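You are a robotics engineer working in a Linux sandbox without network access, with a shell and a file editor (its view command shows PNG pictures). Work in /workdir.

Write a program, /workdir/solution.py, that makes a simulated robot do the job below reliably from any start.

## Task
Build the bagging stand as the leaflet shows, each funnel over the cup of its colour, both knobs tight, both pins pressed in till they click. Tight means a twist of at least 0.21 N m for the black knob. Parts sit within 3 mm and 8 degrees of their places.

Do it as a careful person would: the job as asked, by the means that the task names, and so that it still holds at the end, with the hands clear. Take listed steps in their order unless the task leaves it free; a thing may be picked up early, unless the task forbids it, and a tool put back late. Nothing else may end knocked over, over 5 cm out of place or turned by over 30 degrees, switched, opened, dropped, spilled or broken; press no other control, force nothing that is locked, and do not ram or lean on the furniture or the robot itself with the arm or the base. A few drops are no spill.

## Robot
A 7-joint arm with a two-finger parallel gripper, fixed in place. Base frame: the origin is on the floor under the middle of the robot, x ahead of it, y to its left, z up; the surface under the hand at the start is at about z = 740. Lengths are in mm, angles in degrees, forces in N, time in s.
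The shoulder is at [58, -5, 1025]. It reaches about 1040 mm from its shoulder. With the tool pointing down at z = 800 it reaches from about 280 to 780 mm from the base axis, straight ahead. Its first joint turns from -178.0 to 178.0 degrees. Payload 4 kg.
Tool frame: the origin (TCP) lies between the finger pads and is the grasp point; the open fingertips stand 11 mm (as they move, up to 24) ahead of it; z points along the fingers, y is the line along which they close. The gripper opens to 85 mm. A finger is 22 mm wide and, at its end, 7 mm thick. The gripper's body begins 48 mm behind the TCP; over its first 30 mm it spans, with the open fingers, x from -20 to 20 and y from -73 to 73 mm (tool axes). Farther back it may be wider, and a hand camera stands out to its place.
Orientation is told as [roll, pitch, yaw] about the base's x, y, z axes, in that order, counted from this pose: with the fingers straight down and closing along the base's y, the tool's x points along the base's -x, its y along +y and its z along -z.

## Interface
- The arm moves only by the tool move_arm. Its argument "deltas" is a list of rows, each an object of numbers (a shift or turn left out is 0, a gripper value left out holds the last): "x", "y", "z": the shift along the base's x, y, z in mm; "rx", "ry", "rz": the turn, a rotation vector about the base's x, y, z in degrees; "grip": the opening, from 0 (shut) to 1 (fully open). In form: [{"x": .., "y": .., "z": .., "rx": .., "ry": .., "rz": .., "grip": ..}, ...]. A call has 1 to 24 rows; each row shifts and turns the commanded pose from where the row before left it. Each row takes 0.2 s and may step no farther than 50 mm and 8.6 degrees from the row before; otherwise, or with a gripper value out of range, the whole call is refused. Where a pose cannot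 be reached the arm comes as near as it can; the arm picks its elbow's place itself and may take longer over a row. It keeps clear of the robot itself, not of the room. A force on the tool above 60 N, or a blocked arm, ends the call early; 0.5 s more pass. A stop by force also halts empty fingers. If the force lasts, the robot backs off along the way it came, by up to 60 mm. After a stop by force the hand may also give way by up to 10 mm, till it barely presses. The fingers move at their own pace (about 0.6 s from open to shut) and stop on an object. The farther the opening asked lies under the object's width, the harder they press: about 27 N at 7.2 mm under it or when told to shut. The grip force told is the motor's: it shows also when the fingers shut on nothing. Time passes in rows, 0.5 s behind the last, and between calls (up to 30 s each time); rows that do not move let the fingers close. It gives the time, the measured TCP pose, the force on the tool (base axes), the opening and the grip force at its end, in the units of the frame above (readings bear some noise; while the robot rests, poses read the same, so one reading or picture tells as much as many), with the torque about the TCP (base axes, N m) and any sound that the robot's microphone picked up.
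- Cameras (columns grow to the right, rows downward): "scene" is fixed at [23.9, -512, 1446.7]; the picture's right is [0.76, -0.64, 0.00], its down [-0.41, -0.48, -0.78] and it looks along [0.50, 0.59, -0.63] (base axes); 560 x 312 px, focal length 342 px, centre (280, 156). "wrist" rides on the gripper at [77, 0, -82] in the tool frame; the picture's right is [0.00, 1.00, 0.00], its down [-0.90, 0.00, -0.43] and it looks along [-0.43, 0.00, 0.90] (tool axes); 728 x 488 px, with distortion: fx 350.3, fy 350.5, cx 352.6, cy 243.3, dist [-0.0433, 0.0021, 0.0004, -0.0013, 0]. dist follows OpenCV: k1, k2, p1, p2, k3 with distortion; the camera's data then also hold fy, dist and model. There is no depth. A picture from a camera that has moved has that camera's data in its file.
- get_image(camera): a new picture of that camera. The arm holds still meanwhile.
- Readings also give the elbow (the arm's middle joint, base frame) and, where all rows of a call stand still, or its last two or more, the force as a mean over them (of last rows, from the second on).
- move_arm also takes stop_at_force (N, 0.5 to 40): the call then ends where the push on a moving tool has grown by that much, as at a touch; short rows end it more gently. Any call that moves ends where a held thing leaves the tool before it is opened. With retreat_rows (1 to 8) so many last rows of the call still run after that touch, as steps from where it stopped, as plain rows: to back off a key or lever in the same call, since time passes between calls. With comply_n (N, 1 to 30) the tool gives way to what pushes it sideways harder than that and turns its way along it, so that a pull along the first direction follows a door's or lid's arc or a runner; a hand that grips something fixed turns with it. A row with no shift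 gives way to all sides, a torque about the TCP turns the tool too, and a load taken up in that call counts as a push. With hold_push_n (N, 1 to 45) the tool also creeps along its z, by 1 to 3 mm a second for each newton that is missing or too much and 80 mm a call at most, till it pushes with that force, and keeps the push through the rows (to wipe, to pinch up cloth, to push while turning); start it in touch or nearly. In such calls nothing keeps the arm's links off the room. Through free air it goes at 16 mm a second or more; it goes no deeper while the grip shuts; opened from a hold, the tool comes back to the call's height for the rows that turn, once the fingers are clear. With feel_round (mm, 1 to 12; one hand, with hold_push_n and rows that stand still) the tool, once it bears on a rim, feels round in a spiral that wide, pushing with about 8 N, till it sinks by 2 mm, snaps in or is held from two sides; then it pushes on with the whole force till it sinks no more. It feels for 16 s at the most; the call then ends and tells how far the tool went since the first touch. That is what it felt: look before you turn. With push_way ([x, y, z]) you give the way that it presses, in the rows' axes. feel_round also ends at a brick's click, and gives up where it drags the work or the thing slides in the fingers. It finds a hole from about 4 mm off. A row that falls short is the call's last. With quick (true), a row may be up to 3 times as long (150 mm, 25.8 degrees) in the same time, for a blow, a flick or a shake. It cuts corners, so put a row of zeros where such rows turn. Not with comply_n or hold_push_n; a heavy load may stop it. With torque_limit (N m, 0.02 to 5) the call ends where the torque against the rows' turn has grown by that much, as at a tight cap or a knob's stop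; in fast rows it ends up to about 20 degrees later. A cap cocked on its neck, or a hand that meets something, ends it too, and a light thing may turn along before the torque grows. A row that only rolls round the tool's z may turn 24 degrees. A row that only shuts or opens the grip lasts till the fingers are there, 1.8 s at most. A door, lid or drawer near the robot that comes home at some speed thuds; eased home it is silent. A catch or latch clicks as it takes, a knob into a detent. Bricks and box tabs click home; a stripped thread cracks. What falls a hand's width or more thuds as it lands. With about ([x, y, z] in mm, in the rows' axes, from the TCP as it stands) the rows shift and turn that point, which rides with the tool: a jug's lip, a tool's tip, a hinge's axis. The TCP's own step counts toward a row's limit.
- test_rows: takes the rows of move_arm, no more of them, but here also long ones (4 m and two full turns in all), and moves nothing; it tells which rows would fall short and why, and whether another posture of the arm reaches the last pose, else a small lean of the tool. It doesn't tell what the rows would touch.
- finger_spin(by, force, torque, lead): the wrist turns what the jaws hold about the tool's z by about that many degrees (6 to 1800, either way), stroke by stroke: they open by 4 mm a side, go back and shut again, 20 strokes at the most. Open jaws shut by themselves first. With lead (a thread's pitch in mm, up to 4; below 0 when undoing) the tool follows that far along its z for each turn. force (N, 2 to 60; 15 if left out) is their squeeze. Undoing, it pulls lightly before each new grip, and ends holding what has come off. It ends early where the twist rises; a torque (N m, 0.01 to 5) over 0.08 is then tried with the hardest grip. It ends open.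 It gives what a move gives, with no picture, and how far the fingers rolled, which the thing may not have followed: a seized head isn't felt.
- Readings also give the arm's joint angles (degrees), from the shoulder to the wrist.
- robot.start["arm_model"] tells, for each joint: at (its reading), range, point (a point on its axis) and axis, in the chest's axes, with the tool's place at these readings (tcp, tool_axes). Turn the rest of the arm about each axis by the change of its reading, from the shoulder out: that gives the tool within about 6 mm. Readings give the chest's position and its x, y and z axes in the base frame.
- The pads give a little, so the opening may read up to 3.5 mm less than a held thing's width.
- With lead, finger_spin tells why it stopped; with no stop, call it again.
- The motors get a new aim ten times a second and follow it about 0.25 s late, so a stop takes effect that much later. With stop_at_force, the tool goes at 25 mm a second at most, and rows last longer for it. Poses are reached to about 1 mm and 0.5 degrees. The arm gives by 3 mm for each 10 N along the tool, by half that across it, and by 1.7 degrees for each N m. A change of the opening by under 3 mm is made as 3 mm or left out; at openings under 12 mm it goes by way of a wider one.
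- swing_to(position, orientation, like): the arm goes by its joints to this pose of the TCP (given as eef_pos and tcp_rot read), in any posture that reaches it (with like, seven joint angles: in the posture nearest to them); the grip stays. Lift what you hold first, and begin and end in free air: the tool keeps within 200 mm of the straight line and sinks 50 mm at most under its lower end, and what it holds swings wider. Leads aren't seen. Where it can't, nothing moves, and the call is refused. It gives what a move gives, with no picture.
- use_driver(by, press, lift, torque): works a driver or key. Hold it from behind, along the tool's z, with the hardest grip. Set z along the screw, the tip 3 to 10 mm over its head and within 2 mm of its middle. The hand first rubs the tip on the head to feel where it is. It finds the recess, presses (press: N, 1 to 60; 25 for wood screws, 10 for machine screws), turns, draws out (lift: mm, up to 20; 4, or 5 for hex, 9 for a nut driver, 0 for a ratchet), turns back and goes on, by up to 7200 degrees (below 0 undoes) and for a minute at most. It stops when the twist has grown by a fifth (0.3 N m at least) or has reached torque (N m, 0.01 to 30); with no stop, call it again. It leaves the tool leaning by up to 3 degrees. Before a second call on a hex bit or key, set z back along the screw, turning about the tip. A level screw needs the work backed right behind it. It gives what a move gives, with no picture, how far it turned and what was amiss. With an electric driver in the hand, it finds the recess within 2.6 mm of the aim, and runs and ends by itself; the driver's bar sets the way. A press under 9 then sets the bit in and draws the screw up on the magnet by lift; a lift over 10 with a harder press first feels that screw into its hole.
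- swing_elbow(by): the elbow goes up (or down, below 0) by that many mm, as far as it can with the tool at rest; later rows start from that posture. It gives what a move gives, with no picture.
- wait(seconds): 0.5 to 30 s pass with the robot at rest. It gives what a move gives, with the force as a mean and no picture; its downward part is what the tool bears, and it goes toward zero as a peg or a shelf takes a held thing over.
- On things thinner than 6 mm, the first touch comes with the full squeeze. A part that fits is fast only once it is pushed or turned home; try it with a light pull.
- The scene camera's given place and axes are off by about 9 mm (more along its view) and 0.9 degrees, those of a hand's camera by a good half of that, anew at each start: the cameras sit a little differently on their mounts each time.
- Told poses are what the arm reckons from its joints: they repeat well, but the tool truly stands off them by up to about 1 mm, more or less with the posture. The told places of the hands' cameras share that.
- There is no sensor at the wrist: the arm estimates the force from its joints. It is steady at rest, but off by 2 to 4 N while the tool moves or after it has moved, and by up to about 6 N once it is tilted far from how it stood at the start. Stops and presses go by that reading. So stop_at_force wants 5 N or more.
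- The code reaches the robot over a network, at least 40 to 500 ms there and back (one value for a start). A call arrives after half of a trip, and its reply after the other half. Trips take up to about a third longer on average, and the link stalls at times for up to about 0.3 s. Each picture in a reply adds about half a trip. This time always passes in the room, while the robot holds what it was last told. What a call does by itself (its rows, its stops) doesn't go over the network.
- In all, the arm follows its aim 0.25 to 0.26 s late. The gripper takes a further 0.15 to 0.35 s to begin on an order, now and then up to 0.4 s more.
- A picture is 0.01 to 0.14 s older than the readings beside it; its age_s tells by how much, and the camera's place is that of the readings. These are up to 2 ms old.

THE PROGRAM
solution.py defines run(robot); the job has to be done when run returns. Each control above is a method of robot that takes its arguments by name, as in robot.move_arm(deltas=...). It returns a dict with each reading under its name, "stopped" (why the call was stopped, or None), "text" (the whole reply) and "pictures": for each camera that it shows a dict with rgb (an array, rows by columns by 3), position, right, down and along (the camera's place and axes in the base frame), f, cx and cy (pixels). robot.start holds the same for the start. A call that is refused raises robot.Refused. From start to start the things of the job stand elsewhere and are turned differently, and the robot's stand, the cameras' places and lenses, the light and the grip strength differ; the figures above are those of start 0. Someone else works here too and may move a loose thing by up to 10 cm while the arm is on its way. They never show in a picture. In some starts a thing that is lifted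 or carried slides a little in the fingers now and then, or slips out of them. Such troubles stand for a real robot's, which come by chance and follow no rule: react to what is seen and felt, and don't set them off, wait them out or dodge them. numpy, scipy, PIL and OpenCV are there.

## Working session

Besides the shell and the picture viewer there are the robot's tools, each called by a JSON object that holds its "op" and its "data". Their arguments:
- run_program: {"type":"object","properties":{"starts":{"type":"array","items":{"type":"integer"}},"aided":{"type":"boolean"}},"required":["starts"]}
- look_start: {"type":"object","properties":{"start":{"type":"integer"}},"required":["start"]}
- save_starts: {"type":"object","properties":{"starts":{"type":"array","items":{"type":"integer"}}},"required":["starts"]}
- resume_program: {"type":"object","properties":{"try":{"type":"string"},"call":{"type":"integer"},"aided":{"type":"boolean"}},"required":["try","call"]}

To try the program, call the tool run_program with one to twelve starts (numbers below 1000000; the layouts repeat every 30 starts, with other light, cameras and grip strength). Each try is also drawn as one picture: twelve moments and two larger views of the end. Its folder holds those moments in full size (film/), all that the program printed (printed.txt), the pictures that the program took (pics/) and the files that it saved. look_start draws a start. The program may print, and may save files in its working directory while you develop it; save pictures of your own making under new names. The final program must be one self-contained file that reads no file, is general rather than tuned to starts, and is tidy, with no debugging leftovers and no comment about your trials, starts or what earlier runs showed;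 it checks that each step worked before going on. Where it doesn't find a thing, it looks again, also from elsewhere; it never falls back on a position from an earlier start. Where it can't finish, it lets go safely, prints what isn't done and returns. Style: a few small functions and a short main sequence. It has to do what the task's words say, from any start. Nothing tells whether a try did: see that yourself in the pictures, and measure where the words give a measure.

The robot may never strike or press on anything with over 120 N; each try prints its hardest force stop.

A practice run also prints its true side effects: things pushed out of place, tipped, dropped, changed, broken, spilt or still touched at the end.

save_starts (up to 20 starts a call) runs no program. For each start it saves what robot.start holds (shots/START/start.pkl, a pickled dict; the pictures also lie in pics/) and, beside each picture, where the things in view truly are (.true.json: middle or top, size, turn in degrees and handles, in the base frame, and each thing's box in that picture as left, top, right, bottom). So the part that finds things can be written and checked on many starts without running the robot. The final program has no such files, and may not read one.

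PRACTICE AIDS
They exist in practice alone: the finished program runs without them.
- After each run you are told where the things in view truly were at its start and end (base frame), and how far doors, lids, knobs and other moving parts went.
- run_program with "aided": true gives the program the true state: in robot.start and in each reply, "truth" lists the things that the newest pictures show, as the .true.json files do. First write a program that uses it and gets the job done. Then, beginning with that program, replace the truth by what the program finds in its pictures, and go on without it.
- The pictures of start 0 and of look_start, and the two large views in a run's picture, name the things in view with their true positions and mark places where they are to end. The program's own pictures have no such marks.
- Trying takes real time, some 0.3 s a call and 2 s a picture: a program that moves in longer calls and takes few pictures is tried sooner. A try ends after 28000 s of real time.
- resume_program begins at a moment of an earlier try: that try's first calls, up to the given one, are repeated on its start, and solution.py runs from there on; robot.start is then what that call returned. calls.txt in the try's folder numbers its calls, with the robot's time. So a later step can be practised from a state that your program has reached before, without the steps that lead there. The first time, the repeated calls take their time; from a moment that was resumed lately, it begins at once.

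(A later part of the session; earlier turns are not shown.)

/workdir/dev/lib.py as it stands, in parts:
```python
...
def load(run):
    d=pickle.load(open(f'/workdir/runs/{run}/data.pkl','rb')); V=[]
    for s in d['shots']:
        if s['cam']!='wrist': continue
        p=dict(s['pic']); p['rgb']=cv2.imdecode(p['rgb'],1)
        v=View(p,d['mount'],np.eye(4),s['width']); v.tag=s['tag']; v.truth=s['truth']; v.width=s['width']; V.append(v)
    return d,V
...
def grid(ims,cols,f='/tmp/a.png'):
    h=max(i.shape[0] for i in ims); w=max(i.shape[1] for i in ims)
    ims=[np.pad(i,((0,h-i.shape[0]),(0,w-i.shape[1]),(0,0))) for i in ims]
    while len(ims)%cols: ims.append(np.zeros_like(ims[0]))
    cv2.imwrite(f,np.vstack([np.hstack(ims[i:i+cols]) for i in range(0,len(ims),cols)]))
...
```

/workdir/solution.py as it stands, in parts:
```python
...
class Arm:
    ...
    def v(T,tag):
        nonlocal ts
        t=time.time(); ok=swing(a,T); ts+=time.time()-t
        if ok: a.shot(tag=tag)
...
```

```bash
cd /workdir && cat dev/src/10_geometry.py dev/src/20_models.py
```

```text
"""Builds the bagging stand of the leaflet. Lengths are in mm, angles in degrees."""
import itertools
from dataclasses import dataclass, field, replace
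from functools import lru_cache

import cv2
import numpy as np
from numpy.linalg import inv, norm
from scipy import ndimage
from scipy.spatial.transform import Rotation
import pickle, time, traceback  # dbg

# ---------------------------------------------------------------- geometry

X, Y, Z = np.eye(3)
TOOL_DOWN = np.diag([-1.0, 1.0, -1.0])


def unit(v):
    return v / (norm(v, axis=-1, keepdims=True) + 1e-12)


def wrap(angle):
    return (angle + 180) % 360 - 180


def turn(rotation_vector):
    return cv2.Rodrigues(np.radians(np.array(rotation_vector, float)))[0]


def turn_of(rotation):
    return Rotation.from_matrix(rotation).as_rotvec(degrees=True)


def angle_between(a, b):
    return np.degrees(np.arctan2(norm(np.cross(a, b)), np.dot(a, b)))


def turn_onto(a, b):
    """The shortest rotation that takes direction a to direction b."""
    axis = np.cross(a, b)
    if norm(axis) < 1e-9:
        axis = np.cross(a, X if abs(a[0]) < 0.9 else Y)
    return turn(unit(axis) * angle_between(a, b))


def pose(place=(0, 0, 0), rotation=np.eye(3)):
    matrix = np.eye(4)
    matrix[:3, :3], matrix[:3, 3] = rotation, place
    return matrix


def nudge(six):
    return pose(six[:3], turn(six[3:]))


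def apply(frame, points):
    return np.asarray(points, float) @ frame[:3, :3].T + frame[:3, 3]


def ring(radius, height, count):
    """Points on a level circle and their tangents."""
    angles = (np.arange(count) + 0.5) * 2 * np.pi / count
    out = np.c_[np.cos(angles), np.sin(angles), np.zeros(count)]
    return np.c_[radius * out + height * Z, -out[:, 1], out[:, 0], out[:, 2]]


def stroke(a, b, spacing):
    """Points on a straight edge and their tangents."""
    count = int(np.clip(norm(b - a) / spacing, 1, 24))
    share = (np.arange(count)[:, None] + 0.5) / count
    return np.c_[a + share * (b - a), np.tile(unit(b - a), (count, 1))]


class Lathe:
    """A solid of revolution about z, from the (radius, height) corners of its section."""
    CELL = 0.1

    def __init__(self, *section):
        self.section = np.array(section, float)
        radius, height = self.section.max(0)
        self.section[:, 1] -= height / 2
        self.half = np.array([radius, radius, height / 2])
        self.span = self.half[1:] + 4
        solid = np.zeros((int(2 * self.span[1] / self.CELL) + 2, int(self.span[0] / self.CELL) + 2), np.uint8)
        cv2.fillPoly(solid, [np.round((self.section + [0, self.span[1]]) / self.CELL).astype(np.int32)], 1)
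        self.table = self.CELL * (ndimage.distance_transform_edt(1 - solid) - ndimage.distance_transform_edt(solid))
        rings = [ring(r, z, int(np.clip(2.2 * r, 10, 48))) for r, z in self.section if r > 0]
        self.rims = np.vstack(rings)
        self.hull = self.rims[:, :3]

    def distance(self, points):
        r, z = np.hypot(points[..., 0], points[..., 1]), points[..., 2]
        r_in, z_in = np.minimum(r, self.span[0]), np.clip(z, -self.span[1], self.span[1])
        near = self.table[((z_in + self.span[1]) / self.CELL + 0.5).astype(int), (r_in / self.CELL + 0.5).astype(int)]
        return near + np.hypot(r - r_in, z - z_in)

    def edges(self, eye):
        """Its rims, and the lines where its flanks turn away from the eye."""
        found = [self.rims]
        for (r1, z1), (r2, z2) in zip(self.section, self.section[1:]):
            if z2 - z1 > 3:
                cosine = (r1 + (r2 - r1) / (z2 - z1) * (eye[2] - z1)) / (np.hypot(*eye[:2]) + 1e-9)
                for side in (-1, 1) if abs(cosine) < 1 else ():
                    angle = np.arctan2(eye[1], eye[0]) + side * np.arccos(cosine)
                    out = np.array([np.cos(angle), np.sin(angle), 0])
                    found.append(stroke(r1 * out + z1 * Z, r2 * out + z2 * Z, 2.5))
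        return np.vstack(found)


class Block:
    """A box about the origin, with (x, y, radius) bores along z."""

    def __init__(self, size, bores=(), lines=()):
        self.half, self.bores, self.lines = np.array(size) / 2, bores, lines
        self.hull = np.array(list(itertools.product((-1, 1), repeat=3))) * self.half

    def distance(self, points):
        over = abs(points) - self.half
        gap = norm(np.maximum(over, 0), axis=-1) + np.minimum(over.max(-1), 0)
        for x, y, radius in self.bores:
            gap = np.maximum(gap, radius - np.hypot(points[..., 0] - x, points[..., 1] - y))
        return gap

    @lru_cache(maxsize=64)
    def outline(self):
        pairs = [(a, b) for a, b in itertools.combinations(self.hull, 2) if np.count_nonzero(a - b) == 1]
        found = [stroke(np.array(a, float), np.array(b, float), 2.5) for a, b in [*pairs, *self.lines]]
        for (x, y, radius), side in itertools.product(self.bores, (-1, 1)):
            found.append(ring(radius, side * self.half[2], int(np.clip(2.2 * radius, 16, 32))) + [x, y, 0, 0, 0, 0])
        return np.vstack(found)

    def edges(self, eye):
        return self.outline()


@dataclass(eq=False)
class Thing:
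    name: str
    shape: object
    pose: np.ndarray
    views: list = field(default_factory=list)
    score: float = 0.0

    @property
    def place(self):
        return self.pose[:3, 3]

    def moved(self, frame):
        return replace(self, pose=frame @ self.pose)

    def local(self, points):
        return (points - self.place) @ self.pose[:3, :3]

    def distance(self, points):
        return self.shape.distance(self.local(points))

    def hides(self, points, eye):
        """Which of the points lie behind this thing, seen from the eye."""
        start = self.local(points)
        way = self.local(eye) - start
        cuts = (np.array([-1, 1])[:, None, None] * self.shape.half - start) / (way + 1e-9)
        enter, leave = np.maximum(cuts.min(0).max(1), 0), np.minimum(cuts.max(0).min(1), 1)
        hidden = leave > enter
        if hidden.any():
            along = np.linspace(enter[hidden], leave[hidden], 32)[..., None]
            hidden[hidden] = (self.shape.distance(start[hidden] + along * way[hidden]) < -0.25).any(0)
        return hidden


def box(name, low, high, bores=()):
    low, high = np.array(low, float), np.array(high, float)
    middle = (low + high) / 2
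    return Thing(name, Block(abs(high - low), [(x - middle[0], y - middle[1], r) for x, y, r in bores]), pose(middle))


def standing(name, shape, x, y, z):
    return Thing(name, shape, pose((x, y, z + shape.half[2])))


# ---------------------------------------------------------------- the kit and the hand
# The board's frame lies on the table under the board's middle: x to the robot's right, y away from it.

TABLE_Z = 740
BOARD_TOP, BASE_TOP, ROD_TOP = 9, 23, 123
ROW_Y, SEAT_X, ROD_X = 97, (-72, 0, 72), (-124, 124)
PIN_X, PIN_Y = -60, (27, -5)

CUP = Lathe((0, 0), (20.5, 0), (20.5, 52), (18.5, 52), (18.5, 2), (0, 2))
FUNNEL = Lathe((10.5, 0), (12.5, 0), (12.5, 20), (17, 20), (17, 23), (13.5, 23), (28, 46), (28, 60),
               (26, 60), (26, 46), (10.5, 23))
TUBE = Lathe((4.7, 0), (9, 0), (9, 70), (4.7, 70))
WASHER = Lathe((4.7, 0), (11, 0), (11, 8), (4.7, 8))
KNOB = Lathe((4.3, 0), (15, 0), (15, 18), (4.3, 18))
PIN = Lathe((0, 0), (3, 0), (3, 48), (1, 52), (0, 52))
ROD = Lathe((0, 0), (4, 0), (4, ROD_TOP - BASE_TOP), (0, ROD_TOP - BASE_TOP))
BRIDGE = Block((276, 48, 8), [(x, 0, 13.7) for x in SEAT_X] + [(x, 0, 4.7) for x in ROD_X])
PAD = Block((150, 56, 11), [(-60, y, 4) for y in (-16, 16)])
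KEEPER = Block((18, 54, 12), [(0, y, 4) for y in (-16, 16)])

BOARD = box("board", (-370, -160, 0), (370, 160, BOARD_TOP))
BASE = box("base", (-142, -27, BOARD_TOP), (142, 137, BASE_TOP),
           [(x, ROW_Y, 21.2) for x in SEAT_X] + [(PIN_X, y, 3.2) for y in PIN_Y])
RODS = [standing("rod", ROD, x, ROW_Y, BASE_TOP) for x in ROD_X]
RACKS = [box("rack", (-322, -90, BOARD_TOP), (-278, 150, 31), [(-300, y, 13.7) for y in (-60, 30, 120)]),
         box("rack", (-232, -88, BOARD_TOP), (-178, 148, 17), [(-205, y, 21.2) for y in (-60, 30, 120)]),
         box("rack", (276, 120, BOARD_TOP), (344, 140, 23), [(x, 130, 3.8) for x in (288, 332)])]


def fingertip(width):
    """How far the fingertips stand ahead of the TCP at this opening."""
    return np.sqrt(57.5 ** 2 - (width / 2 - 5.5) ** 2) - 33


def link(a, b, breadth):
    """A finger link between two joints in the tool's y-z plane."""
    a, b = np.array([0, *a]), np.array([0, *b])
    along = unit(b - a)
    return Thing("hand", Block((breadth, 12, norm(b - a) + 10)), pose((a + b) / 2, np.c_[X, np.cross(along, X), along]))


@lru_cache(maxsize=None)
def hand(width):
    """The gripper, its cameras and the wrist as boxes in the tool's frame."""
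    face, tip = width / 2, fingertip(width)
    knuckle = (min(62.5, 56 + 0.14 * width), -63.5 - 0.27 * width)
    finger = [box("pad", (-11, face, tip - 37.5), (11, face + 7.5, tip)),
              box("hand", (-10, face + 7, tip - 42), (10, face + 13.5, tip - 6)),
              link((face + 7.5, tip - 44.5), (face + 25.5, tip - 51), 28),
              link((face + 7.5, tip - 44.5), (13, -77.5), 39),
              link((face + 25.5, tip - 51), knuckle, 36),
              link((30.6, -83.5), knuckle, 28)]
    body = [box("hand", (-18, -28, -80), (18, 28, -48)),
            box("hand", (-20, -42, -105), (20, 42, -70)),
            box("hand", (-56, -17, -122), (-30, 17, -82)),
            box("hand", (30, -47, -172), (82, 47, -132)),
            box("camera", (60, -18, -128), (102, 18, -82)),
            Thing("hand", Lathe((0, 0), (46, 0), (46, 160), (39, 200), (39, 255), (0, 255)), pose((0, 0, -227)))]
    return finger + [part.moved(pose(rotation=turn(180 * Z))) for part in finger] + body
```

```bash
cd /workdir && cat dev/src/30_fit.py dev/lib.py dev/dims.py
```

```text
# ---------------------------------------------------------------- fitting shapes to pictures

class View:
    """A picture of the hand camera, with the pose of the hand that took it."""

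    def __init__(self, picture, mount, correction, width):
        self.rgb = picture["rgb"]
        self.smooth = cv2.GaussianBlur(self.rgb.astype(np.float32), (0, 0), 0.6)
        self.told = camera_pose(picture)
        self.tool = self.told @ inv(mount)
        self.camera = self.told @ correction
        self.focal = np.array([picture["f"], picture.get("fy", picture["f"])])
        self.centre = np.array([picture["cx"], picture["cy"]])
        self.lens = picture.get("dist", np.zeros(5))
        self.hand = [part.moved(self.tool) for part in hand(round(width)) if part.place[2] > -65]

    @property
    def eye(self):
        return self.camera[:3, 3]

    def project(self, points):
        """The pixels of points of the base frame; those out of the lens's field go far off."""
        seen = (points - self.eye) @ self.camera[:3, :3]
        depth = np.maximum(seen[..., 2], 1)
        x, y = np.clip(seen[..., 0] / depth, -1.7, 1.7), np.clip(seen[..., 1] / depth, -1.7, 1.7)
        k1, k2, p1, p2 = self.lens[:4]
        r2 = x * x + y * y
        gain = 1 + k1 * r2 + k2 * r2 * r2 + 2 * (p1 * y + p2 * x)
        return np.stack([x * gain + p2 * r2, y * gain + p1 * r2], -1) * self.focal + self.centre

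    def frames(self, pixels, margin=3):
        return ((pixels > margin) & (pixels < np.array(self.rgb.shape[1::-1]) - 1 - margin)).all(-1)


def camera_pose(picture):
    axes = np.c_[picture["right"], picture["down"], picture["along"]]
    return pose(picture["position"], Rotation.from_matrix(axes).as_matrix())


def sample(image, pixels):
    return cv2.remap(image, pixels.astype(np.float32), None, cv2.INTER_LINEAR)


def visible_edges(view, things, others):
    """The edge points of the things that nothing hides, with their tangents."""
    found = []
    for thing in things:
        edges = thing.shape.edges(thing.local(view.eye))
        found.append(np.c_[apply(thing.pose, edges[:, :3]), edges[:, 3:] @ thing.pose[:3, :3].T])
    edges = np.vstack(found)
    edges = edges[view.frames(view.project(edges[:, :3]))]
    if len(edges):
        sights = unit(edges[:, :3] - view.eye)
        for thing in [*things, *others, *view.hand]:
            way, size = thing.place - view.eye, norm(thing.shape.half)
            if len(edges) and (sights @ way).max() ** 2 > way @ way - size ** 2:
                shown = ~thing.hides(edges[:, :3], view.eye)
                edges, sights = edges[shown], sights[shown]
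    return edges


def match_edges(view, edges, reach):
    """For each edge point: the way across the edge, the pixels to the picture's edge, and its clarity."""
    pixels = view.project(edges[:, :3])
    along = unit(view.project(edges[:, :3] + 0.05 * edges[:, 3:]) - pixels)
    across = along[:, ::-1] * [-1, 1]
    steps = np.arange(-reach - 1, reach + 1.1, 0.5)
    lines = pixels[:, None] + steps[:, None] * across[:, None]
    colours = sum(sample(view.smooth, lines + side * along[:, None]) for side in (-1, 0, 1)) / 3
    slope = norm(colours[:, 2:] - colours[:, :-2], axis=2)
    before, peak, after = slope[:, :-2], slope[:, 1:-1], slope[:, 2:]
    contrast = peak / (colours[:, 2:-2].mean(2) + 40)
    merit = ((peak >= before) & (peak > after)) * np.sqrt(contrast) * np.exp(-(steps[2:-2] / reach) ** 2)
    best = np.arange(len(edges)), merit.argmax(1)
    offset = steps[2:-2][best[1]] + 0.25 * (before - after)[best] / np.minimum((before + after - 2 * peak)[best], -1e-6)
    clarity = np.clip((contrast[best] - 0.02) / 0.05, 0, 1) * (merit[best] > 0)
    return across, np.clip(offset, -reach - 1, reach + 1), clarity


def twist_rows(points, gradients, frame):
    """How much small shifts and turns of a frame move its points along the gradients."""
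    points, gradients = (points - frame[:3, 3]) @ frame[:3, :3], gradients @ frame[:3, :3]
    return np.c_[gradients, np.radians(np.cross(points, gradients))]


def edge_equations(view, edges, reach, frame):
    """Rows for a move of the frame (six) and of the camera (six), the offsets to meet, and their weights."""
    across, offset, clarity = match_edges(view, edges, reach)
    seen = (edges[:, :3] - view.eye) @ view.camera[:3, :3]
    sideways = across * view.focal / seen[:, 2:]
    gradients = np.c_[sideways, -(sideways * seen[:, :2]).sum(1) / seen[:, 2]] @ view.camera[:3, :3].T
    return np.c_[twist_rows(edges[:, :3], gradients, frame), -twist_rows(edges[:, :3], gradients, view.camera),
                 offset, clarity]


def robust_step(rows, offsets, clarity, reach, spread, strayed):
    """Least squares that heeds no outliers, with a pull back to where the fit began."""
    pull, step = 0.5 / np.square(spread), np.zeros(len(spread))
    for _ in range(4):
        weighted = rows.T * clarity / (1 + ((offsets - rows @ step) / (0.3 * reach)) ** 2)
        step = np.linalg.solve(weighted @ rows + np.diag(pull), weighted @ offsets - pull * strayed)
    return step


def fit(views, things, frame, spread, reaches, others=()):
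    """Moves the frame that carries the things till their edges meet the pictures'. Gives it and a score (0 to 1)."""
    strayed, score = np.zeros(6), 0.0
    for reach in reaches:
        placed = [thing.moved(frame) for thing in things]
        seen = [(view, visible_edges(view, placed, others)) for view in views]
        rows = [edge_equations(view, edges, reach, frame) for view, edges in seen if len(edges)]
        if sum(map(len, rows)) < 8:
            return frame, 0.0
        rows = np.vstack(rows)
        step = robust_step(rows[:, :6], rows[:, 12], rows[:, 13], reach, spread, strayed)
        frame, strayed = frame @ nudge(step), strayed + step
        score = np.mean(rows[:, 13] * np.exp(-0.5 * (rows[:, 12] - rows[:, :6] @ step) ** 2 / 0.7 ** 2))
    return frame, score


def refit(thing, views, others, spread=(5, 5, 5, 15, 15, 15), reaches=(5, 4, 3, 2, 2)):
    found, score = fit(views, [replace(thing, pose=np.eye(4))], thing.pose, spread, reaches, others)
    return replace(thing, pose=found, score=score)


def calibrate(views, things, board, correction):
    """Fits the board's pose and the camera's seat on the hand together."""
    spread, strayed = [30, 30, 1.5, 0.05, 0.05, 5] + [5, 5, 5, 0.5, 0.5, 0.5], np.zeros(12)
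    for reach in (14, 10, 8, 6, 4, 3, 2, 2):
        placed = [thing.moved(board) for thing in things]
        seen = [(view, visible_edges(view, placed, [])) for view in views]
        rows = np.vstack([edge_equations(view, edges, reach, board) for view, edges in seen if len(edges)])
        step = robust_step(rows[:, :12], rows[:, 12], rows[:, 13], reach, spread, strayed)
        board, correction, strayed = board @ nudge(step[:6]), correction @ nudge(step[6:]), strayed + step
        for view in views:
            view.camera = view.told @ correction
    return board, correction


import glob as _g
for _f in sorted(_g.glob('/workdir/dev/src/*.py')): exec(compile(open(_f).read(),_f,'exec'))
np.set_printoptions(precision=2,suppress=True,linewidth=200)
DATA=['009_start%d'%s for s in (61,62,63,64,66,68,70,74,76,77,78,84)]
def load(run):
    d=pickle.load(open(f'/workdir/runs/{run}/data.pkl','rb')); V=[]
    for s in d['shots']:
        if s['cam']!='wrist': continue
        p=dict(s['pic']); p['rgb']=cv2.imdecode(p['rgb'],1)
        v=View(p,d['mount'],np.eye(4),s['width']); v.tag=s['tag']; v.truth=s['truth']; v.width=s['width']; V.append(v)
    return d,V
def overlay(v,things,others=(),sc=2,around=None,size=110,col=(255,0,255)):
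    im=cv2.resize(v.rgb[...,::-1],None,fx=sc,fy=sc,interpolation=cv2.INTER_CUBIC)
    if things:
      for u in (v.project(visible_edges(v,things,others)[:,:3])+.5)*sc-.5:
        cv2.circle(im,tuple(np.round(u*16).astype(int)),14,col,-1,cv2.LINE_AA,4)
    if around is not None:
        c=(v.project(np.array(around))*sc); return cv2.getRectSubPix(im,(int(size*sc),int(size*sc)),tuple(map(float,c)))
    return im
def grid(ims,cols,f='/tmp/a.png'):
    h=max(i.shape[0] for i in ims); w=max(i.shape[1] for i in ims)
    ims=[np.pad(i,((0,h-i.shape[0]),(0,w-i.shape[1]),(0,0))) for i in ims]
    while len(ims)%cols: ims.append(np.zeros_like(ims[0]))
    cv2.imwrite(f,np.vstack([np.hstack(ims[i:i+cols]) for i in range(0,len(ims),cols)]))
def truth_of(V):
    out=[]
    for v in V:
        for t in v.truth or []:
            if not any(t['name']==o['name'] and norm(np.subtract(t['centre'],o['centre']))<4 for o in out): out.append(t)
    return out
def ortho(v,B,z,x0,x1,y0,y1,sc):
    Xg,Yg=np.meshgrid(np.arange(x0,x1,1/sc),np.arange(y1,y0,-1/sc))
    return cv2.remap(v.rgb,v.project(apply(B,np.stack([Xg,Yg,Xg*0+z],-1))).astype(np.float32),None,cv2.INTER_CUBIC)[...,::-1].copy()
def calibrated(run,tags=('survey','cal','over')):
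    d,V=load(run)
    B,C=calibrate([v for v in V if v.tag in tags],[BOARD,BASE,*RACKS,standing('bridge',BRIDGE,0,-100,21)],d['B'],np.eye(4))
    for v in V: v.camera=v.told@C
    return d,V,B,C
exec(open('/workdir/dev/lib.py').read())
def all_edges(v,things,F):
    out=[]
    for t in things:
        t=t.moved(F); e=t.shape.edges(t.local(v.eye)); out.append(np.c_[apply(t.pose,e[:,:3]),e[:,3:]@t.pose[:3,:3].T])
    return np.vstack(out)
def dimfit(build,p,cases,spread,reaches=(3,2,2,2),prior=1.5):
    """cases: [views, frame, others]; each gets its own 6-dof pose."""
    names=list(p); x=np.array([p[k] for k in names],float); x0=x.copy()
    for reach in reaches:
        mk=lambda x:build(**dict(zip(names,x))); T0=mk(x); Ts=[mk(x+.003*e) for e in np.eye(len(x))]
        H=np.eye(len(x))*.5/prior**2; g=H@(x0-x); S=[]
        for c in cases:
            c[1],s=fit(c[0],T0,c[1],spread,(reach,),c[2]); S.append(s); R=[]
            for v in c[0]:
                E=all_edges(v,T0,c[1]); vis=visible_edges(v,[t.moved(c[1]) for t in T0],c[2])
                if len(vis)<5: continue
                m=np.isin(E[:,0]+1e3*E[:,1]+1e6*E[:,2],vis[:,0]+1e3*vis[:,1]+1e6*vis[:,2])
                eq=edge_equations(v,E[m],reach,c[1]); G=eq[:,:3]@c[1][:3,:3].T; cols=[]
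                for T in Ts:
                    E2=all_edges(v,T,c[1]); cols.append(((E2-E)[m,:3]*G).sum(1)/.003 if E2.shape==E.shape else np.zeros(m.sum()))
                R.append(np.c_[eq[:,:6],np.array(cols).T,eq[:,12:]])
            if not R: continue
            R=np.vstack(R); o,w=R[:,-2],R[:,-1]/(1+(R[:,-2]/(.3*reach))**2); J=R[:,:-2]
            A=J.T@(w[:,None]*J); b=J.T@(w*o); A[:6,:6]+=np.diag(.5/np.square(spread)); K=A[6:,:6]@inv(A[:6,:6])
            H+=A[6:,6:]-K@A[:6,6:]; g+=b[6:]-K@b[:6]
        x+=np.linalg.solve(H,g)
    print('score',round(np.mean(S),3),dict(zip(names,x.round(2).tolist())))
    return dict(zip(names,x))
```

```bash
cd /workdir && cat dev/core.py solution.py | head -400; cat /tmp/lay.py; ls runs; ls shots/0; ls start0 start0/pics
```

```text
import numpy as np, cv2, pickle, time
from scipy.spatial.transform import Rotation as Rot
UP=np.array([0,0,1.]); DOWN=np.diag([-1.,1,-1])
def turn(v): return Rot.from_rotvec(v,degrees=True).as_matrix()
def pose(p=(0,0,0),R=np.eye(3)):
    T=np.eye(4); T[:3,:3]=R; T[:3,3]=p; return T
def apply(T,P): return np.asarray(P,float)@T[:3,:3].T+T[:3,3]
inv=np.linalg.inv
def unit(v): v=np.asarray(v,float); return v/np.linalg.norm(v,axis=-1,keepdims=True)
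def wrap(a): return (a+180)%360-180
def tilt_of(z):
    ax=np.cross(-UP,z); n=np.linalg.norm(ax)
    return ax/max(n,1e-9)*np.degrees(np.arctan2(n,-z[2]))
def split(T):
    t=tilt_of(T[:3,2]); x=turn(-t)@T[:3,0]
    az=np.degrees(np.arctan2(T[1,3],T[0,3]))
    return np.r_[T[:3,3],t[:2],az+wrap(np.degrees(np.arctan2(x[1],x[0]))-az)]
def join(v): return pose(v[:3],turn([v[3],v[4],0])@turn([0,0,v[5]+180])@DOWN)
class Arm:
    def __init__(s,robot):
        s.r=robot; s.take(robot.start); s.shots=[]
        p=robot.start['pictures']['wrist']
        s.mount=inv(s.T)@pose(p['position'],np.c_[p['right'],p['down'],p['along']])
    def take(s,r):
        s.last=r; s.T=pose(r['eef_pos'],Rot.from_euler('xyz',r['tcp_rot'],degrees=True).as_matrix()@DOWN); return r
    def go(s,T,grip=None,step=45,**kw):
        a,b=split(s.T),split(T)
        n=int(max(1,np.ceil(np.linalg.norm((b-a)[:3])/step),np.ceil((np.linalg.norm((b-a)[3:5])+abs(b-a)[5])/8)))
        P=[join(a+(b-a)*k/n) for k in range(n+1)]
        rows=[dict(zip(['x','y','z','rx','ry','rz'],map(float,np.r_[B[:3,3]-A[:3,3],Rot.from_matrix(B[:3,:3]@A[:3,:3].T).as_rotvec(degrees=True)]))) for A,B in zip(P,P[1:])]
        if grip is not None:
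            for r in rows: r['grip']=grip
        for i in range(0,n,24): s.take(s.r.move_arm(deltas=rows[i:i+24],**kw))
        return s.last
    def shot(s,cam='wrist',tag=''):
        r=s.r.get_image(camera=cam); p=dict(r['pictures'][cam]); p['rgb']=cv2.imencode('.png',p['rgb'])[1]
        s.shots.append(dict(pic=p,cam=cam,tag=tag,T=s.T,width=s.last['grip_width'],joints=s.last['joint angles'],truth=r.get('truth')))
    def aim(s,eye,target,up):
        z=unit(np.subtract(target,eye)); x=unit(np.cross(z,up)); return pose(eye,np.c_[x,np.cross(z,x),z])@inv(s.mount)
def board_of(robot):
    b=[x for x in robot.start['truth'] if x['name']=='funnel bridge'][0]
    B=turn([0,0,b['yaw']]); o=np.array(b['centre'])+B@[0,100,0]; o[2]=740
    return pose(o,B)
SHOULDER=np.array([60,0,1024.9]); L1,L2,L3=420.8,314.4,309.5
LIMITS=np.array([175,126,175,145,175,117,175])
def zyz(M):
    return np.degrees(np.stack([np.arctan2(M[...,1,2],M[...,0,2]),np.arccos(np.clip(M[...,2,2],-1,1)),np.arctan2(M[...,2,1],-M[...,2,0])],-1))
def posture(T):
    w=T[:3,3]-L3*T[:3,2]-SHOULDER; D=np.linalg.norm(w); u=w/D
    if D>L1+L2-8: return None,np.inf
    q4=np.degrees(np.arccos((D*D-L1*L1-L2*L2)/(2*L1*L2))); lift=np.degrees(np.arccos((D*D+L1*L1-L2*L2)/(2*L1*D)))
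    side=unit(np.cross(UP,u)); best=(None,np.inf)
    for sw in (0,10,-10,20,-20,30,-30):
        y=turn(u*sw)@side; z=turn(-y*lift)@u; A=np.c_[np.cross(y,z),y,z]
        a=zyz(A); b=zyz((A@turn([0,q4,0])).T@T[:3,:3]@np.diag([-1,-1,1]))
        for bb in (b,wrap(b*[1,-1,1]+[180,0,180])):
            q=np.array([a[0],a[1],-a[2],q4,-bb[0],bb[1],-bb[2]]); room=LIMITS-abs(q)
            if room.min()<4: continue
            c=abs(sw)/10+np.maximum(0,25-room).sum()/5+max(0,25-abs(q[5]))/4+abs(q[4])/60+max(0,abs(q[2])-60)/5
            if c<best[1]: best=(q,c)
    return best
def swing(a,T):
    q,c=posture(T)
    if q is None: print('unreachable',T[:3,3].round()); return False
    try: r=a.take(a.r.swing_to(position=list(map(float,T[:3,3])),orientation=list(map(float,Rot.from_matrix(T[:3,:3]@DOWN).as_euler('xyz',degrees=True))),like=list(map(float,q))))
    except a.r.Refused as e: print('refused',str(e)[:150]); return False
    a.log.append((q.round(),r['joint angles'],r['time_s'],(a.T[:3,3]-T[:3,3]).round(1),r['stopped'])); return True
Arm.log=[]
import numpy as np, cv2, pickle, time
from scipy.spatial.transform import Rotation as Rot
UP=np.array([0,0,1.]); DOWN=np.diag([-1.,1,-1])
def turn(v): return Rot.from_rotvec(v,degrees=True).as_matrix()
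def pose(p=(0,0,0),R=np.eye(3)):
    T=np.eye(4); T[:3,:3]=R; T[:3,3]=p; return T
def apply(T,P): return np.asarray(P,float)@T[:3,:3].T+T[:3,3]
inv=np.linalg.inv
def unit(v): v=np.asarray(v,float); return v/np.linalg.norm(v,axis=-1,keepdims=True)
def wrap(a): return (a+180)%360-180
def tilt_of(z):
    ax=np.cross(-UP,z); n=np.linalg.norm(ax)
    return ax/max(n,1e-9)*np.degrees(np.arctan2(n,-z[2]))
def split(T):
    t=tilt_of(T[:3,2]); x=turn(-t)@T[:3,0]
    az=np.degrees(np.arctan2(T[1,3],T[0,3]))
    return np.r_[T[:3,3],t[:2],az+wrap(np.degrees(np.arctan2(x[1],x[0]))-az)]
def join(v): return pose(v[:3],turn([v[3],v[4],0])@turn([0,0,v[5]+180])@DOWN)
class Arm:
    def __init__(s,robot):
        s.r=robot; s.take(robot.start); s.shots=[]
        p=robot.start['pictures']['wrist']
        s.mount=inv(s.T)@pose(p['position'],np.c_[p['right'],p['down'],p['along']])
    def take(s,r):
        s.last=r; s.T=pose(r['eef_pos'],Rot.from_euler('xyz',r['tcp_rot'],degrees=True).as_matrix()@DOWN); return r
    def go(s,T,grip=None,step=45,**kw):
        a,b=split(s.T),split(T)
        n=int(max(1,np.ceil(np.linalg.norm((b-a)[:3])/step),np.ceil((np.linalg.norm((b-a)[3:5])+abs(b-a)[5])/8)))
        P=[join(a+(b-a)*k/n) for k in range(n+1)]
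        rows=[dict(zip(['x','y','z','rx','ry','rz'],map(float,np.r_[B[:3,3]-A[:3,3],Rot.from_matrix(B[:3,:3]@A[:3,:3].T).as_rotvec(degrees=True)]))) for A,B in zip(P,P[1:])]
        if grip is not None:
            for r in rows: r['grip']=grip
        for i in range(0,n,24): s.take(s.r.move_arm(deltas=rows[i:i+24],**kw))
        return s.last
    def shot(s,cam='wrist',tag=''):
        r=s.r.get_image(camera=cam); p=dict(r['pictures'][cam]); p['rgb']=cv2.imencode('.png',p['rgb'])[1]
        s.shots.append(dict(pic=p,cam=cam,tag=tag,T=s.T,width=s.last['grip_width'],joints=s.last['joint angles'],truth=r.get('truth')))
    def aim(s,eye,target,up):
        z=unit(np.subtract(target,eye)); x=unit(np.cross(z,up)); return pose(eye,np.c_[x,np.cross(z,x),z])@inv(s.mount)
def board_of(robot):
    b=[x for x in robot.start['truth'] if x['name']=='funnel bridge'][0]
    B=turn([0,0,b['yaw']]); o=np.array(b['centre'])+B@[0,100,0]; o[2]=740
    return pose(o,B)
SHOULDER=np.array([60,0,1024.9]); L1,L2,L3=420.8,314.4,309.5
LIMITS=np.array([175,126,175,145,175,117,175])
def zyz(M):
    return np.degrees(np.stack([np.arctan2(M[...,1,2],M[...,0,2]),np.arccos(np.clip(M[...,2,2],-1,1)),np.arctan2(M[...,2,1],-M[...,2,0])],-1))
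def posture(T):
    w=T[:3,3]-L3*T[:3,2]-SHOULDER; D=np.linalg.norm(w); u=w/D
    if D>L1+L2-8: return None,np.inf
    q4=np.degrees(np.arccos((D*D-L1*L1-L2*L2)/(2*L1*L2))); lift=np.degrees(np.arccos((D*D+L1*L1-L2*L2)/(2*L1*D)))
    side=unit(np.cross(UP,u)); best=(None,np.inf)
    for sw in (0,10,-10,20,-20,30,-30):
        y=turn(u*sw)@side; z=turn(-y*lift)@u; A=np.c_[np.cross(y,z),y,z]
        a=zyz(A); b=zyz((A@turn([0,q4,0])).T@T[:3,:3]@np.diag([-1,-1,1]))
        for bb in (b,wrap(b*[1,-1,1]+[180,0,180])):
            q=np.array([a[0],a[1],-a[2],q4,-bb[0],bb[1],-bb[2]]); room=LIMITS-abs(q)
            if room.min()<4: continue
            c=abs(sw)/10+np.maximum(0,25-room).sum()/5+max(0,25-abs(q[5]))/4+abs(q[4])/60+max(0,abs(q[2])-60)/5
            if c<best[1]: best=(q,c)
    return best
def swing(a,T):
    q,c=posture(T)
    if q is None: print('unreachable',T[:3,3].round()); return False
    try: r=a.take(a.r.swing_to(position=list(map(float,T[:3,3])),orientation=list(map(float,Rot.from_matrix(T[:3,:3]@DOWN).as_euler('xyz',degrees=True))),like=list(map(float,q))))
    except a.r.Refused as e: print('refused',str(e)[:150]); return False
    a.log.append((q.round(),r['joint angles'],r['time_s'],(a.T[:3,3]-T[:3,3]).round(1),r['stopped'])); return True
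Arm.log=[]
def run(robot):
    t0=time.time(); ts=0
    a=Arm(robot); B=board_of(robot); W=lambda p:apply(B,p); ey=B[:3,1]; ex=B[:3,0]
    az=np.arctan2(a.T[1,3],a.T[0,3]); u=np.array([np.cos(az),np.sin(az),0])
    a.go(pose([*a.T[:2,3],1110],a.T[:3,:3]))
    j=a.last['joint angles'][6]; n=int(abs(j)//23)+1
    a.take(robot.move_arm(deltas=[dict(rz=-j/n)]*n)); j2=a.last['joint angles'][6]
    def v(T,tag):
        nonlocal ts
        t=time.time(); ok=swing(a,T); ts+=time.time()-t
        if ok: a.shot(tag=tag)
    v(a.aim(u*500+[0,0,1300],u*500+[0,0,740],u),'over')
    for x in (-300,-100,100,300): v(a.aim(W([x,-70,385]),W([x,-150,0]),ey),'survey')
    for x in (320,110,-110,-320): v(a.aim(W([x*.95,90,390]),W([x,110,0]),ey),'survey')
    for s in (-1,1): v(a.aim(W([s*110,10,330]),W([s*20,20,20]),ex*s+ey*.2),'cal')
    pickle.dump(dict(shots=a.shots,B=B,mount=a.mount,log=a.log),open('data.pkl','wb'))
    print(round(time.time()-t0),round(ts),j,j2)
import json,pickle,numpy as np
for s in range(32):
    d=pickle.load(open(f'shots/{s}/start.pkl','rb'))
    t=json.load(open(f'shots/{s}/pics/000_scene.true.json'))['things']
    t2=json.load(open(f'shots/{s}/pics/000_wrist.true.json'))['things']
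    for x in t2:
        if not any(x['centre']==y['centre'] for y in t): t.append(x)
    b=[x for x in t if x['name']=='funnel bridge'][0]
    a=np.radians(b['yaw']); R=np.array([[np.cos(a),-np.sin(a)],[np.sin(a),np.cos(a)]])
    o=np.array(b['centre'][:2])+R@[0,100]
    print('==',s,'o',o.round(),b['yaw'],'robot in board',(R.T@(-o)).round(),'eef',(R.T@(np.array(d['eef_pos'][:2])-o)).round(), len(t))
    out=[]
    for x in t:
        if x['name'] in('funnel bridge','bag pad','bagging stand work board'): continue
        p=R.T@(np.array(x['centre'][:2])-o)
        n=x['name'].replace(' catch','').replace(' stand','').replace('spacer ','').replace('thick ','').replace('brass ','').replace('black ','').replace(' bar','').replace('bag ','').replace('blue ','B').replace('yellow ','Y').replace('red ','R')
        out.append(f"{n}({p[0]:.0f},{p[1]:.0f},{x['centre'][2]-740:.0f}{',T'+str(x['tilt']) if x['tilt']>1 else ''})")
    print('  ',' '.join(out))
002_start1
004_start0
005_start0
005_start2
006_start18
007_start23
008_start0
009_start61
009_start62
009_start63
009_start64
009_start66
009_start68
009_start70
009_start74
009_start76
009_start77
009_start78
009_start84
pics
start.pkl
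start0:
pics

start0/pics:
000_scene.json
000_scene.png
000_wrist.json
000_wrist.png
```

View /workdir/start0/pics/000_scene.png

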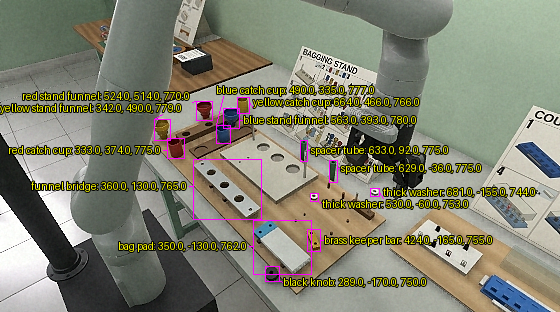

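```bash
cd /workdir && python /tmp/lay.py | head -60 | cut -c1-420; cp /tmp/lay.py dev/lay.py
```

```text
== 0 o [460. 130.] -90.0 robot in board [ 130. -460.] eef [404.   9.] 16
   Bcup(-205,30,37) Bfunnel(-263,103,40,T5) Ycup(-336,204,26) Yfunnel(-360,-118,39) Rcup(-244,-127,35) Rfunnel(-384,64,30) tube(166,169,35) washer(190,70,13) tube(38,173,35) washer(285,221,4) keeper(295,-36,15) knob(299,312,9) knob(300,-171,10,T10) pin(288,130,37)
== 1 o [510.  30.] -90.0 robot in board [  30. -510.] eef [-227.  -31.] 16
   Bcup(-205,30,37) Bfunnel(-350,197,30) Ycup(-205,120,37) Yfunnel(-345,-26,39) Rcup(-219,-125,35) Rfunnel(-343,-149,39) tube(233,285,35) washer(371,165,9,T34) tube(260,345,35) washer(255,235,4) keeper(382,75,12,T13) knob(277,74,18) knob(384,18,12,T45)
== 2 o [446. 347.] -45.0 robot in board [ -70. -560.] eef [-187. -116.] 16
   Bcup(-205,30,37) Bfunnel(-370,182,30) Ycup(-205,119,37) Yfunnel(-256,-137,39) Rcup(-385,-60,31,T21) Rfunnel(-341,43,39) tube(141,193,21,T69) washer(211,164,10,T47) tube(354,77,44) washer(246,231,4) keeper(274,-36,15) knob(336,239,9) knob(364,-7,18) pin(288,130,37)
== 3 o [410. 311.] -45.0 robot in board [ -70. -509.] eef [190. -43.] 16
   Bcup(-132,-178,30,T17) Bfunnel(-299,198,30) Ycup(-205,121,37) Yfunnel(-247,-159,39) Rcup(-205,-59,37) Rfunnel(-426,-125,21,T71) tube(239,259,35) washer(283,78,13) tube(339,288,35) washer(357,83,13) keeper(356,-36,15) knob(271,202,9) knob(177,-31,18) pin(288,131,37)
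== 4 o [304. 417.] -45.0 robot in board [  80. -509.] eef [-132. -101.] 16
   Bcup(-235,-138,35) Bfunnel(-358,221,21,T71) Ycup(-256,193,26) Yfunnel(-429,-32,21,T71) Rcup(-337,-135,35) Rfunnel(-337,58,40,T5) tube(167,156,44) washer(258,79,13) tube(280,210,35) washer(226,181,4) keeper(336,62,15) knob(360,172,12,T45) knob(383,3,12,T45) pin(288,131,37)
== 5 o [340. 382.] -45.0 robot in board [  30. -510.] eef [ 344. -174.] 16
   Bcup(-228,-135,35) Bfunnel(-315,178,30) Ycup(-206,120,37) Yfunnel(-403,-52,21,T71) Rcup(-368,53,35) Rfunnel(-345,-108,39) tube(246,170,35) washer(190,70,13) tube(196,175,35) washer(356,102,13) keeper(366,33,15) knob(255,77,18) knob(243,-29,18) pin(288,130,37)
== 6 o [340. 382.] -45.0 robot in board [  30. -510.] eef [ 35. -50.] 16
   Bcup(-205,30,37) Bfunnel(-342,203,30) Ycup(-264,196,26) Yfunnel(-393,-69,21,T71) Rcup(67,-178,30,T17) Rfunnel(-238,-153,39) tube(237,202,9,T90) washer(363,115,13) tube(282,203,9,T90) washer(10,167,9,T33) keeper(346,-29,15) knob(301,316,9) knob(288,-45,18) pin(288,130,37)
== 7 o [304. 417.] -45.0 robot in board [  80. -509.] eef [209.  19.] 16
   Bcup(-420,-114,20,T90) Bfunnel(-303,186,30) Ycup(-205,121,37) Yfunnel(-278,-136,39) Rcup(-417,-4,20,T90) Rfunnel(-301,31,41) tube(235,156,44) washer(195,109,13) tube(349,174,35) washer(300,235,4) keeper(264,12,15) knob(354,79,18) knob(335,-14,18) pin(288,131,37)
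== 8 o [460. 130.] -90.0 robot in board [ 130. -460.] eef [143.  -0.] 16
   Bcup(-418,-119,20,T90) Bfunnel(-338,201,30) Ycup(-205,120,37) Yfunnel(-258,23,39) Rcup(-206,-151,35) Rfunnel(-418,41,21,T71) tube(167,147,44) tube(267,78,44) washer(261,267,4) keeper(385,-7,11,T14) knob(174,96,18) knob(272,-42,18) pin(288,130,37) pin(332,130,37)
== 9 o [460. 130.] -90.0 robot in board [ 130. -460.] eef [265. -25.] 16
   Bcup(-205,30,37) Bfunnel(-317,215,30) Ycup(-205,120,37) Yfunnel(-345,-84,39) Rcup(-213,-130,35) Rfunnel(-340,22,40,T4) tube(-46,194,17,T75) washer(195,174,4) tube(346,290,35) washer(303,209,4) keeper(279,-36,15) knob(206,84,18) knob(367,-8,18) pin(288,130,37)
== 10 o [375. 347.] -45.0 robot in board [ -20. -510.] eef [166. -95.] 16
   Bcup(-209,-158,35) Bfunnel(-287,224,30) Ycup(-204,120,37) Yfunnel(-328,-157,39) Rcup(-419,-71,20,T90) Rfunnel(-399,91,21,T71) tube(219,157,44) washer(132,164,10,T44) tube(322,187,35) washer(264,263,4) keeper(138,-171,11,T20) knob(273,354,9) knob(45,-169,12,T46) pin(288,130,37)
== 11 o [340. 453.] -45.0 robot in board [  80. -560.] eef [  81. -110.] 16
   Bcup(-116,-179,30,T17) Bfunnel(-350,205,30) Ycup(-205,119,37) Yfunnel(-195,-120,39) Rcup(-416,-119,20,T90) Rfunnel(-340,42,40,T4) tube(193,83,44) washer(245,200,4) tube(346,193,35) washer(252,117,13) keeper(109,-175,12,T13) knob(384,90,12,T45) knob(320,-51,18) pin(288,130,37)
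== 12 o [340. 382.] -45.0 robot in board [  30. -510.] eef [ 275. -121.] 16
   Bcup(-221,-134,35) Bfunnel(-291,175,30) Ycup(-419,95,20,T90) Yfunnel(-339,-10,40,T4) Rcup(-205,-60,37) Rfunnel(-303,-152,39) tube(291,221,35) washer(214,69,13) tube(262,158,44) washer(286,79,13) keeper(339,-26,15) knob(252,318,9) knob(333,61,18) pin(288,130,37)
== 13 o [460. 130.] -90.0 robot in board [ 130. -460.] eef [-188. -137.] 16
   Bcup(-205,30,37) Bfunnel(-350,113,39) Ycup(-347,192,26) Yfunnel(-399,-113,21,T71) Rcup(-247,-141,35) Rfunnel(-390,-44,21,T71) tube(239,233,35) washer(374,135,10,T45) tube(272,350,35) washer(257,156,13) keeper(197,3,15) knob(344,85,18) knob(259,10,18) pin(288,130,37)
== 14 o [375. 347.] -45.0 robot in board [ -20. -510.] eef [-207. -111.] 16
   Bcup(-205,30,37) Bfunnel(-399,191,21,T71) Ycup(-204,120,37) Yfunnel(-275,-105,40,T5) Rcup(-181,-138,35) Rfunnel(-358,34,39) tube(354,79,44) washer(290,164,10,T44) tube(272,66,44) washer(185,146,13) keeper(380,-31,10,T33) knob(369,186,14,T90) knob(209,-13,18,T3) pin(288,130,37)
== 15 o [410. 382.] -45.0 robot in board [ -20. -560.] eef [ -67. -102.] 16
   Bcup(-205,30,37) Bfunnel(-341,180,30) Ycup(-205,121,37) Yfunnel(-268,-157,39) Rcup(-28,-176,31,T19) Rfunnel(-300,30,41) tube(189,94,44) washer(230,215,4) tube(177,208,9,T90) washer(245,70,13) keeper(182,-46,15) knob(275,266,9) knob(49,-171,12,T35) pin(288,131,37)
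== 16 o [510. 130.] -90.0 robot in board [ 130. -510.] eef [272.  15.] 16
   Bcup(-205,30,37) Bfunnel(-208,115,41) Ycup(-354,189,26) Yfunnel(-259,-53,39) Rcup(-419,-8,21,T90) Rfunnel(-295,-146,39) tube(167,109,44) washer(240,102,13) tube(229,338,35) washer(298,174,4) keeper(273,-41,15) knob(378,107,13,T49) knob(378,-1,13,T51) pin(288,130,37)
== 17 o [460. -70.] -90.0 robot in board [ -70. -460.] eef [-5. 24.] 16
   Bcup(-205,30,37) Bfunnel(-250,131,39) Ycup(-420,124,21,T90) Yfunnel(-344,-61,39) Rcup(-158,-178,31,T17) Rfunnel(-300,30,41) tube(321,98,44) washer(241,85,13) tube(42,195,16,T78) washer(374,100,10,T45) keeper(344,33,15) knob(290,292,9) knob(337,-25,18) pin(288,130,37)
== 18 o [269. 453.] -45.0 robot in board [ 130. -510.] eef [ -21. -103.] 16
   Bcup(-186,-140,35) Bfunnel(-268,219,30) Ycup(-362,133,35) Yfunnel(-349,-63,39) Rcup(-81,-178,31,T18) Rfunnel(-409,28,21,T71) tube(194,191,27,T56) washer(85,164,10,T44) tube(139,189,27,T55) washer(258,208,4) keeper(78,-181,9,T90) knob(199,100,18) knob(198,-171,10,T10) pin(288,130,37)
== 19 o [304. 417.] -45.0 robot in board [  80. -509.] eef [136.   1.] 16
   Bcup(-421,-5,20,T90) Bfunnel(-265,206,30) Ycup(-205,121,37) Yfunnel(-192,-157,39) Rcup(-264,-142,35) Rfunnel(-301,31,41) tube(231,128,44) washer(355,71,13) tube(309,243,35) washer(245,70,13) keeper(327,-38,15) knob(291,82,18) knob(244,-3,18) pin(288,131,37)
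== 20 o [460. 330.] -90.0 robot in board [ 330. -460.] eef [   0. -152.] 16
   Bcup(-205,30,37) Bfunnel(-308,206,21,T71) Ycup(-205,120,37) Yfunnel(-352,-44,39) Rcup(-219,-133,35) Rfunnel(-321,-126,39) tube(243,200,9,T90) washer(99,164,10,T45) tube(316,312,35) washer(302,98,13) keeper(376,24,13,T18) knob(275,223,9) knob(330,-43,18) pin(332,130,37)
== 21 o [410. 382.] -45.0 robot in board [ -20. -560.] eef [-131. -113.] 16
   Bcup(-366,62,35) Bfunnel(-208,126,41) Ycup(-371,191,26) Yfunnel(-353,-139,39) Rcup(-265,-137,35) Rfunnel(-361,-21,39) tube(218,173,35) washer(288,232,4) tube(66,173,35) washer(296,165,10,T44) keeper(308,48,15) knob(373,220,9) knob(381,7,10,T10) pin(288,131,37)
== 22 o [460.  30.] -90.0 robot in board [  30. -460.] eef [-307. -150.] 16
   Bcup(-191,-131,35) Bfunnel(-263,100,40,T5) Ycup(-312,215,26) Yfunnel(-310,-147,39) Rcup(1,-178,31,T18) Rfunnel(-398,49,21,T71) tube(327,237,35) washer(190,70,13) tube(228,150,44) washer(248,219,4) keeper(220,-10,15) knob(239,266,9) knob(284,7,18)
== 23 o [269. 453.] -45.0 robot in board [ 130. -510.] eef [248.  21.] 16
   Bcup(-205,30,37) Bfunnel(-322,192,30) Ycup(-204,120,37) Yfunnel(-408,-95,21,T71) Rcup(-206,-128,35) Rfunnel(-384,110,30) tube(245,85,44) washer(286,224,4) tube(362,90,44) washer(239,183,4) keeper(292,-174,6) knob(310,75,18) knob(266,-34,18) pin(288,130,37)
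== 24 o [410. 311.] -45.0 robot in board [ -70. -509.] eef [173. -78.] 16
   Bcup(-205,30,37) Bfunnel(-400,145,21,T71) Ycup(-264,224,26) Yfunnel(-198,-138,39) Rcup(-387,-77,31,T18) Rfunnel(-300,30,41) tube(409,164,18,T73) washer(238,90,13) tube(214,144,44) washer(348,75,13) keeper(233,15,15) knob(294,188,9) knob(326,-37,18) pin(288,131,37)
== 25 o [410. 382.] -45.0 robot in board [ -20. -560.] eef [ -21. -100.] 16
   Bcup(-210,-178,30,T17) Bfunnel(-297,215,30) Ycup(-205,121,37) Yfunnel(-356,-119,39) Rcup(-87,-178,31,T17) Rfunnel(-414,34,21,T71) tube(260,74,44) washer(190,70,13) tube(170,110,44) washer(252,194,4) keeper(330,14,15) knob(311,172,10,T10) knob(322,-46,18) pin(288,131,37)
== 26 o [304. 417.] -45.0 robot in board [  80. -509.] eef [-262. -211.] 15
   Bcup(-260,-158,35) Bfunnel(-300,121,41) Ycup(-255,203,26) Yfunnel(-198,27,41) Rcup(-72,-181,30,T15) Rfunnel(-411,106,21,T71) tube(247,191,35) washer(321,173,4) tube(297,73,44) keeper(365,57,15) knob(354,229,9) knob(207,-19,19,T6)
== 27 o [446. 347.] -45.0 robot in board [ -70. -560.] eef [-220. -125.] 16
   Bcup(-210,-145,35) Bfunnel(-299,213,21,T71) Ycup(-205,119,37) Yfunnel(-315,-124,39) Rcup(-29,-178,31,T17) Rfunnel(-300,30,41) tube(286,104,44) washer(245,92,13) tube(245,130,44) washer(338,68,13) keeper(375,-40,14,T16) knob(297,235,9) knob(170,34,18) pin(288,130,37)
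== 28 o [460.  80.] -90.0 robot in board [  80. -460.] eef [159.  78.] 16
   Bcup(-369,-23,35) Bfunnel(-337,153,40,T5) Ycup(-205,120,37) Yfunnel(-284,-117,39) Rcup(-416,-130,20,T90) Rfunnel(-354,50,39) tube(47,195,9,T90) washer(261,173,4) tube(206,93,44) washer(260,223,4) keeper(357,23,15) knob(344,80,18) knob(264,-18,18) pin(288,130,37)
== 29 o [304. 417.] -45.0 robot in board [  80. -509.] eef [ 239. -110.] 16
   Bcup(-205,30,37) Bfunnel(-300,121,41) Ycup(-303,205,26) Yfunnel(-284,-151,39) Rcup(-390,70,30,T17) Rfunnel(-301,31,41) tube(68,170,35) washer(136,166,10,T40) tube(293,92,44) washer(232,123,13) keeper(252,-2,15) knob(323,172,10,T10) knob(380,36,10,T10) pin(288,131,37)
```

```bash
cd /workdir && cat > /tmp/t.py <<'E'
exec(open('/workdir/dev/lib.py').read())
d,V=load('009_start62')
print([v.tag for v in V])
grid([v.rgb[...,::-1] for v in V if v.tag!='cal'][:9],3)
im=cv2.imread('/tmp/a.png'); cv2.imwrite('/tmp/a.png',cv2.resize(im,None,fx=.85,fy=.85,interpolation=cv2.INTER_AREA))
print(V[1].truth[:3])
E
python /tmp/t.py
```

```text
['survey', 'survey', 'survey', 'survey', 'survey', 'survey', 'survey', 'survey', 'cal', 'cal']
[{'name': 'funnel bridge', 'centre': [375.0, 276.0, 765.0], 'size': [276.0, 48.0, 8.0], 'yaw': -45.0, 'tilt': 0, 'foot_top_z': [761.0, 769.0]}, {'name': 'blue catch cup', 'centre': [322.0, 513.0, 777.0], 'size': [41.0, 41.0, 52.0], 'yaw': -45.0, 'tilt': 0, 'foot_top_z': [751.0, 803.0]}, {'name': 'blue stand funnel', 'centre': [313.0, 737.0, 770.0], 'size': [56.0, 56.0, 60.0], 'yaw': 38.0, 'tilt': 0, 'foot_top_z': [740.0, 800.0]}]
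```

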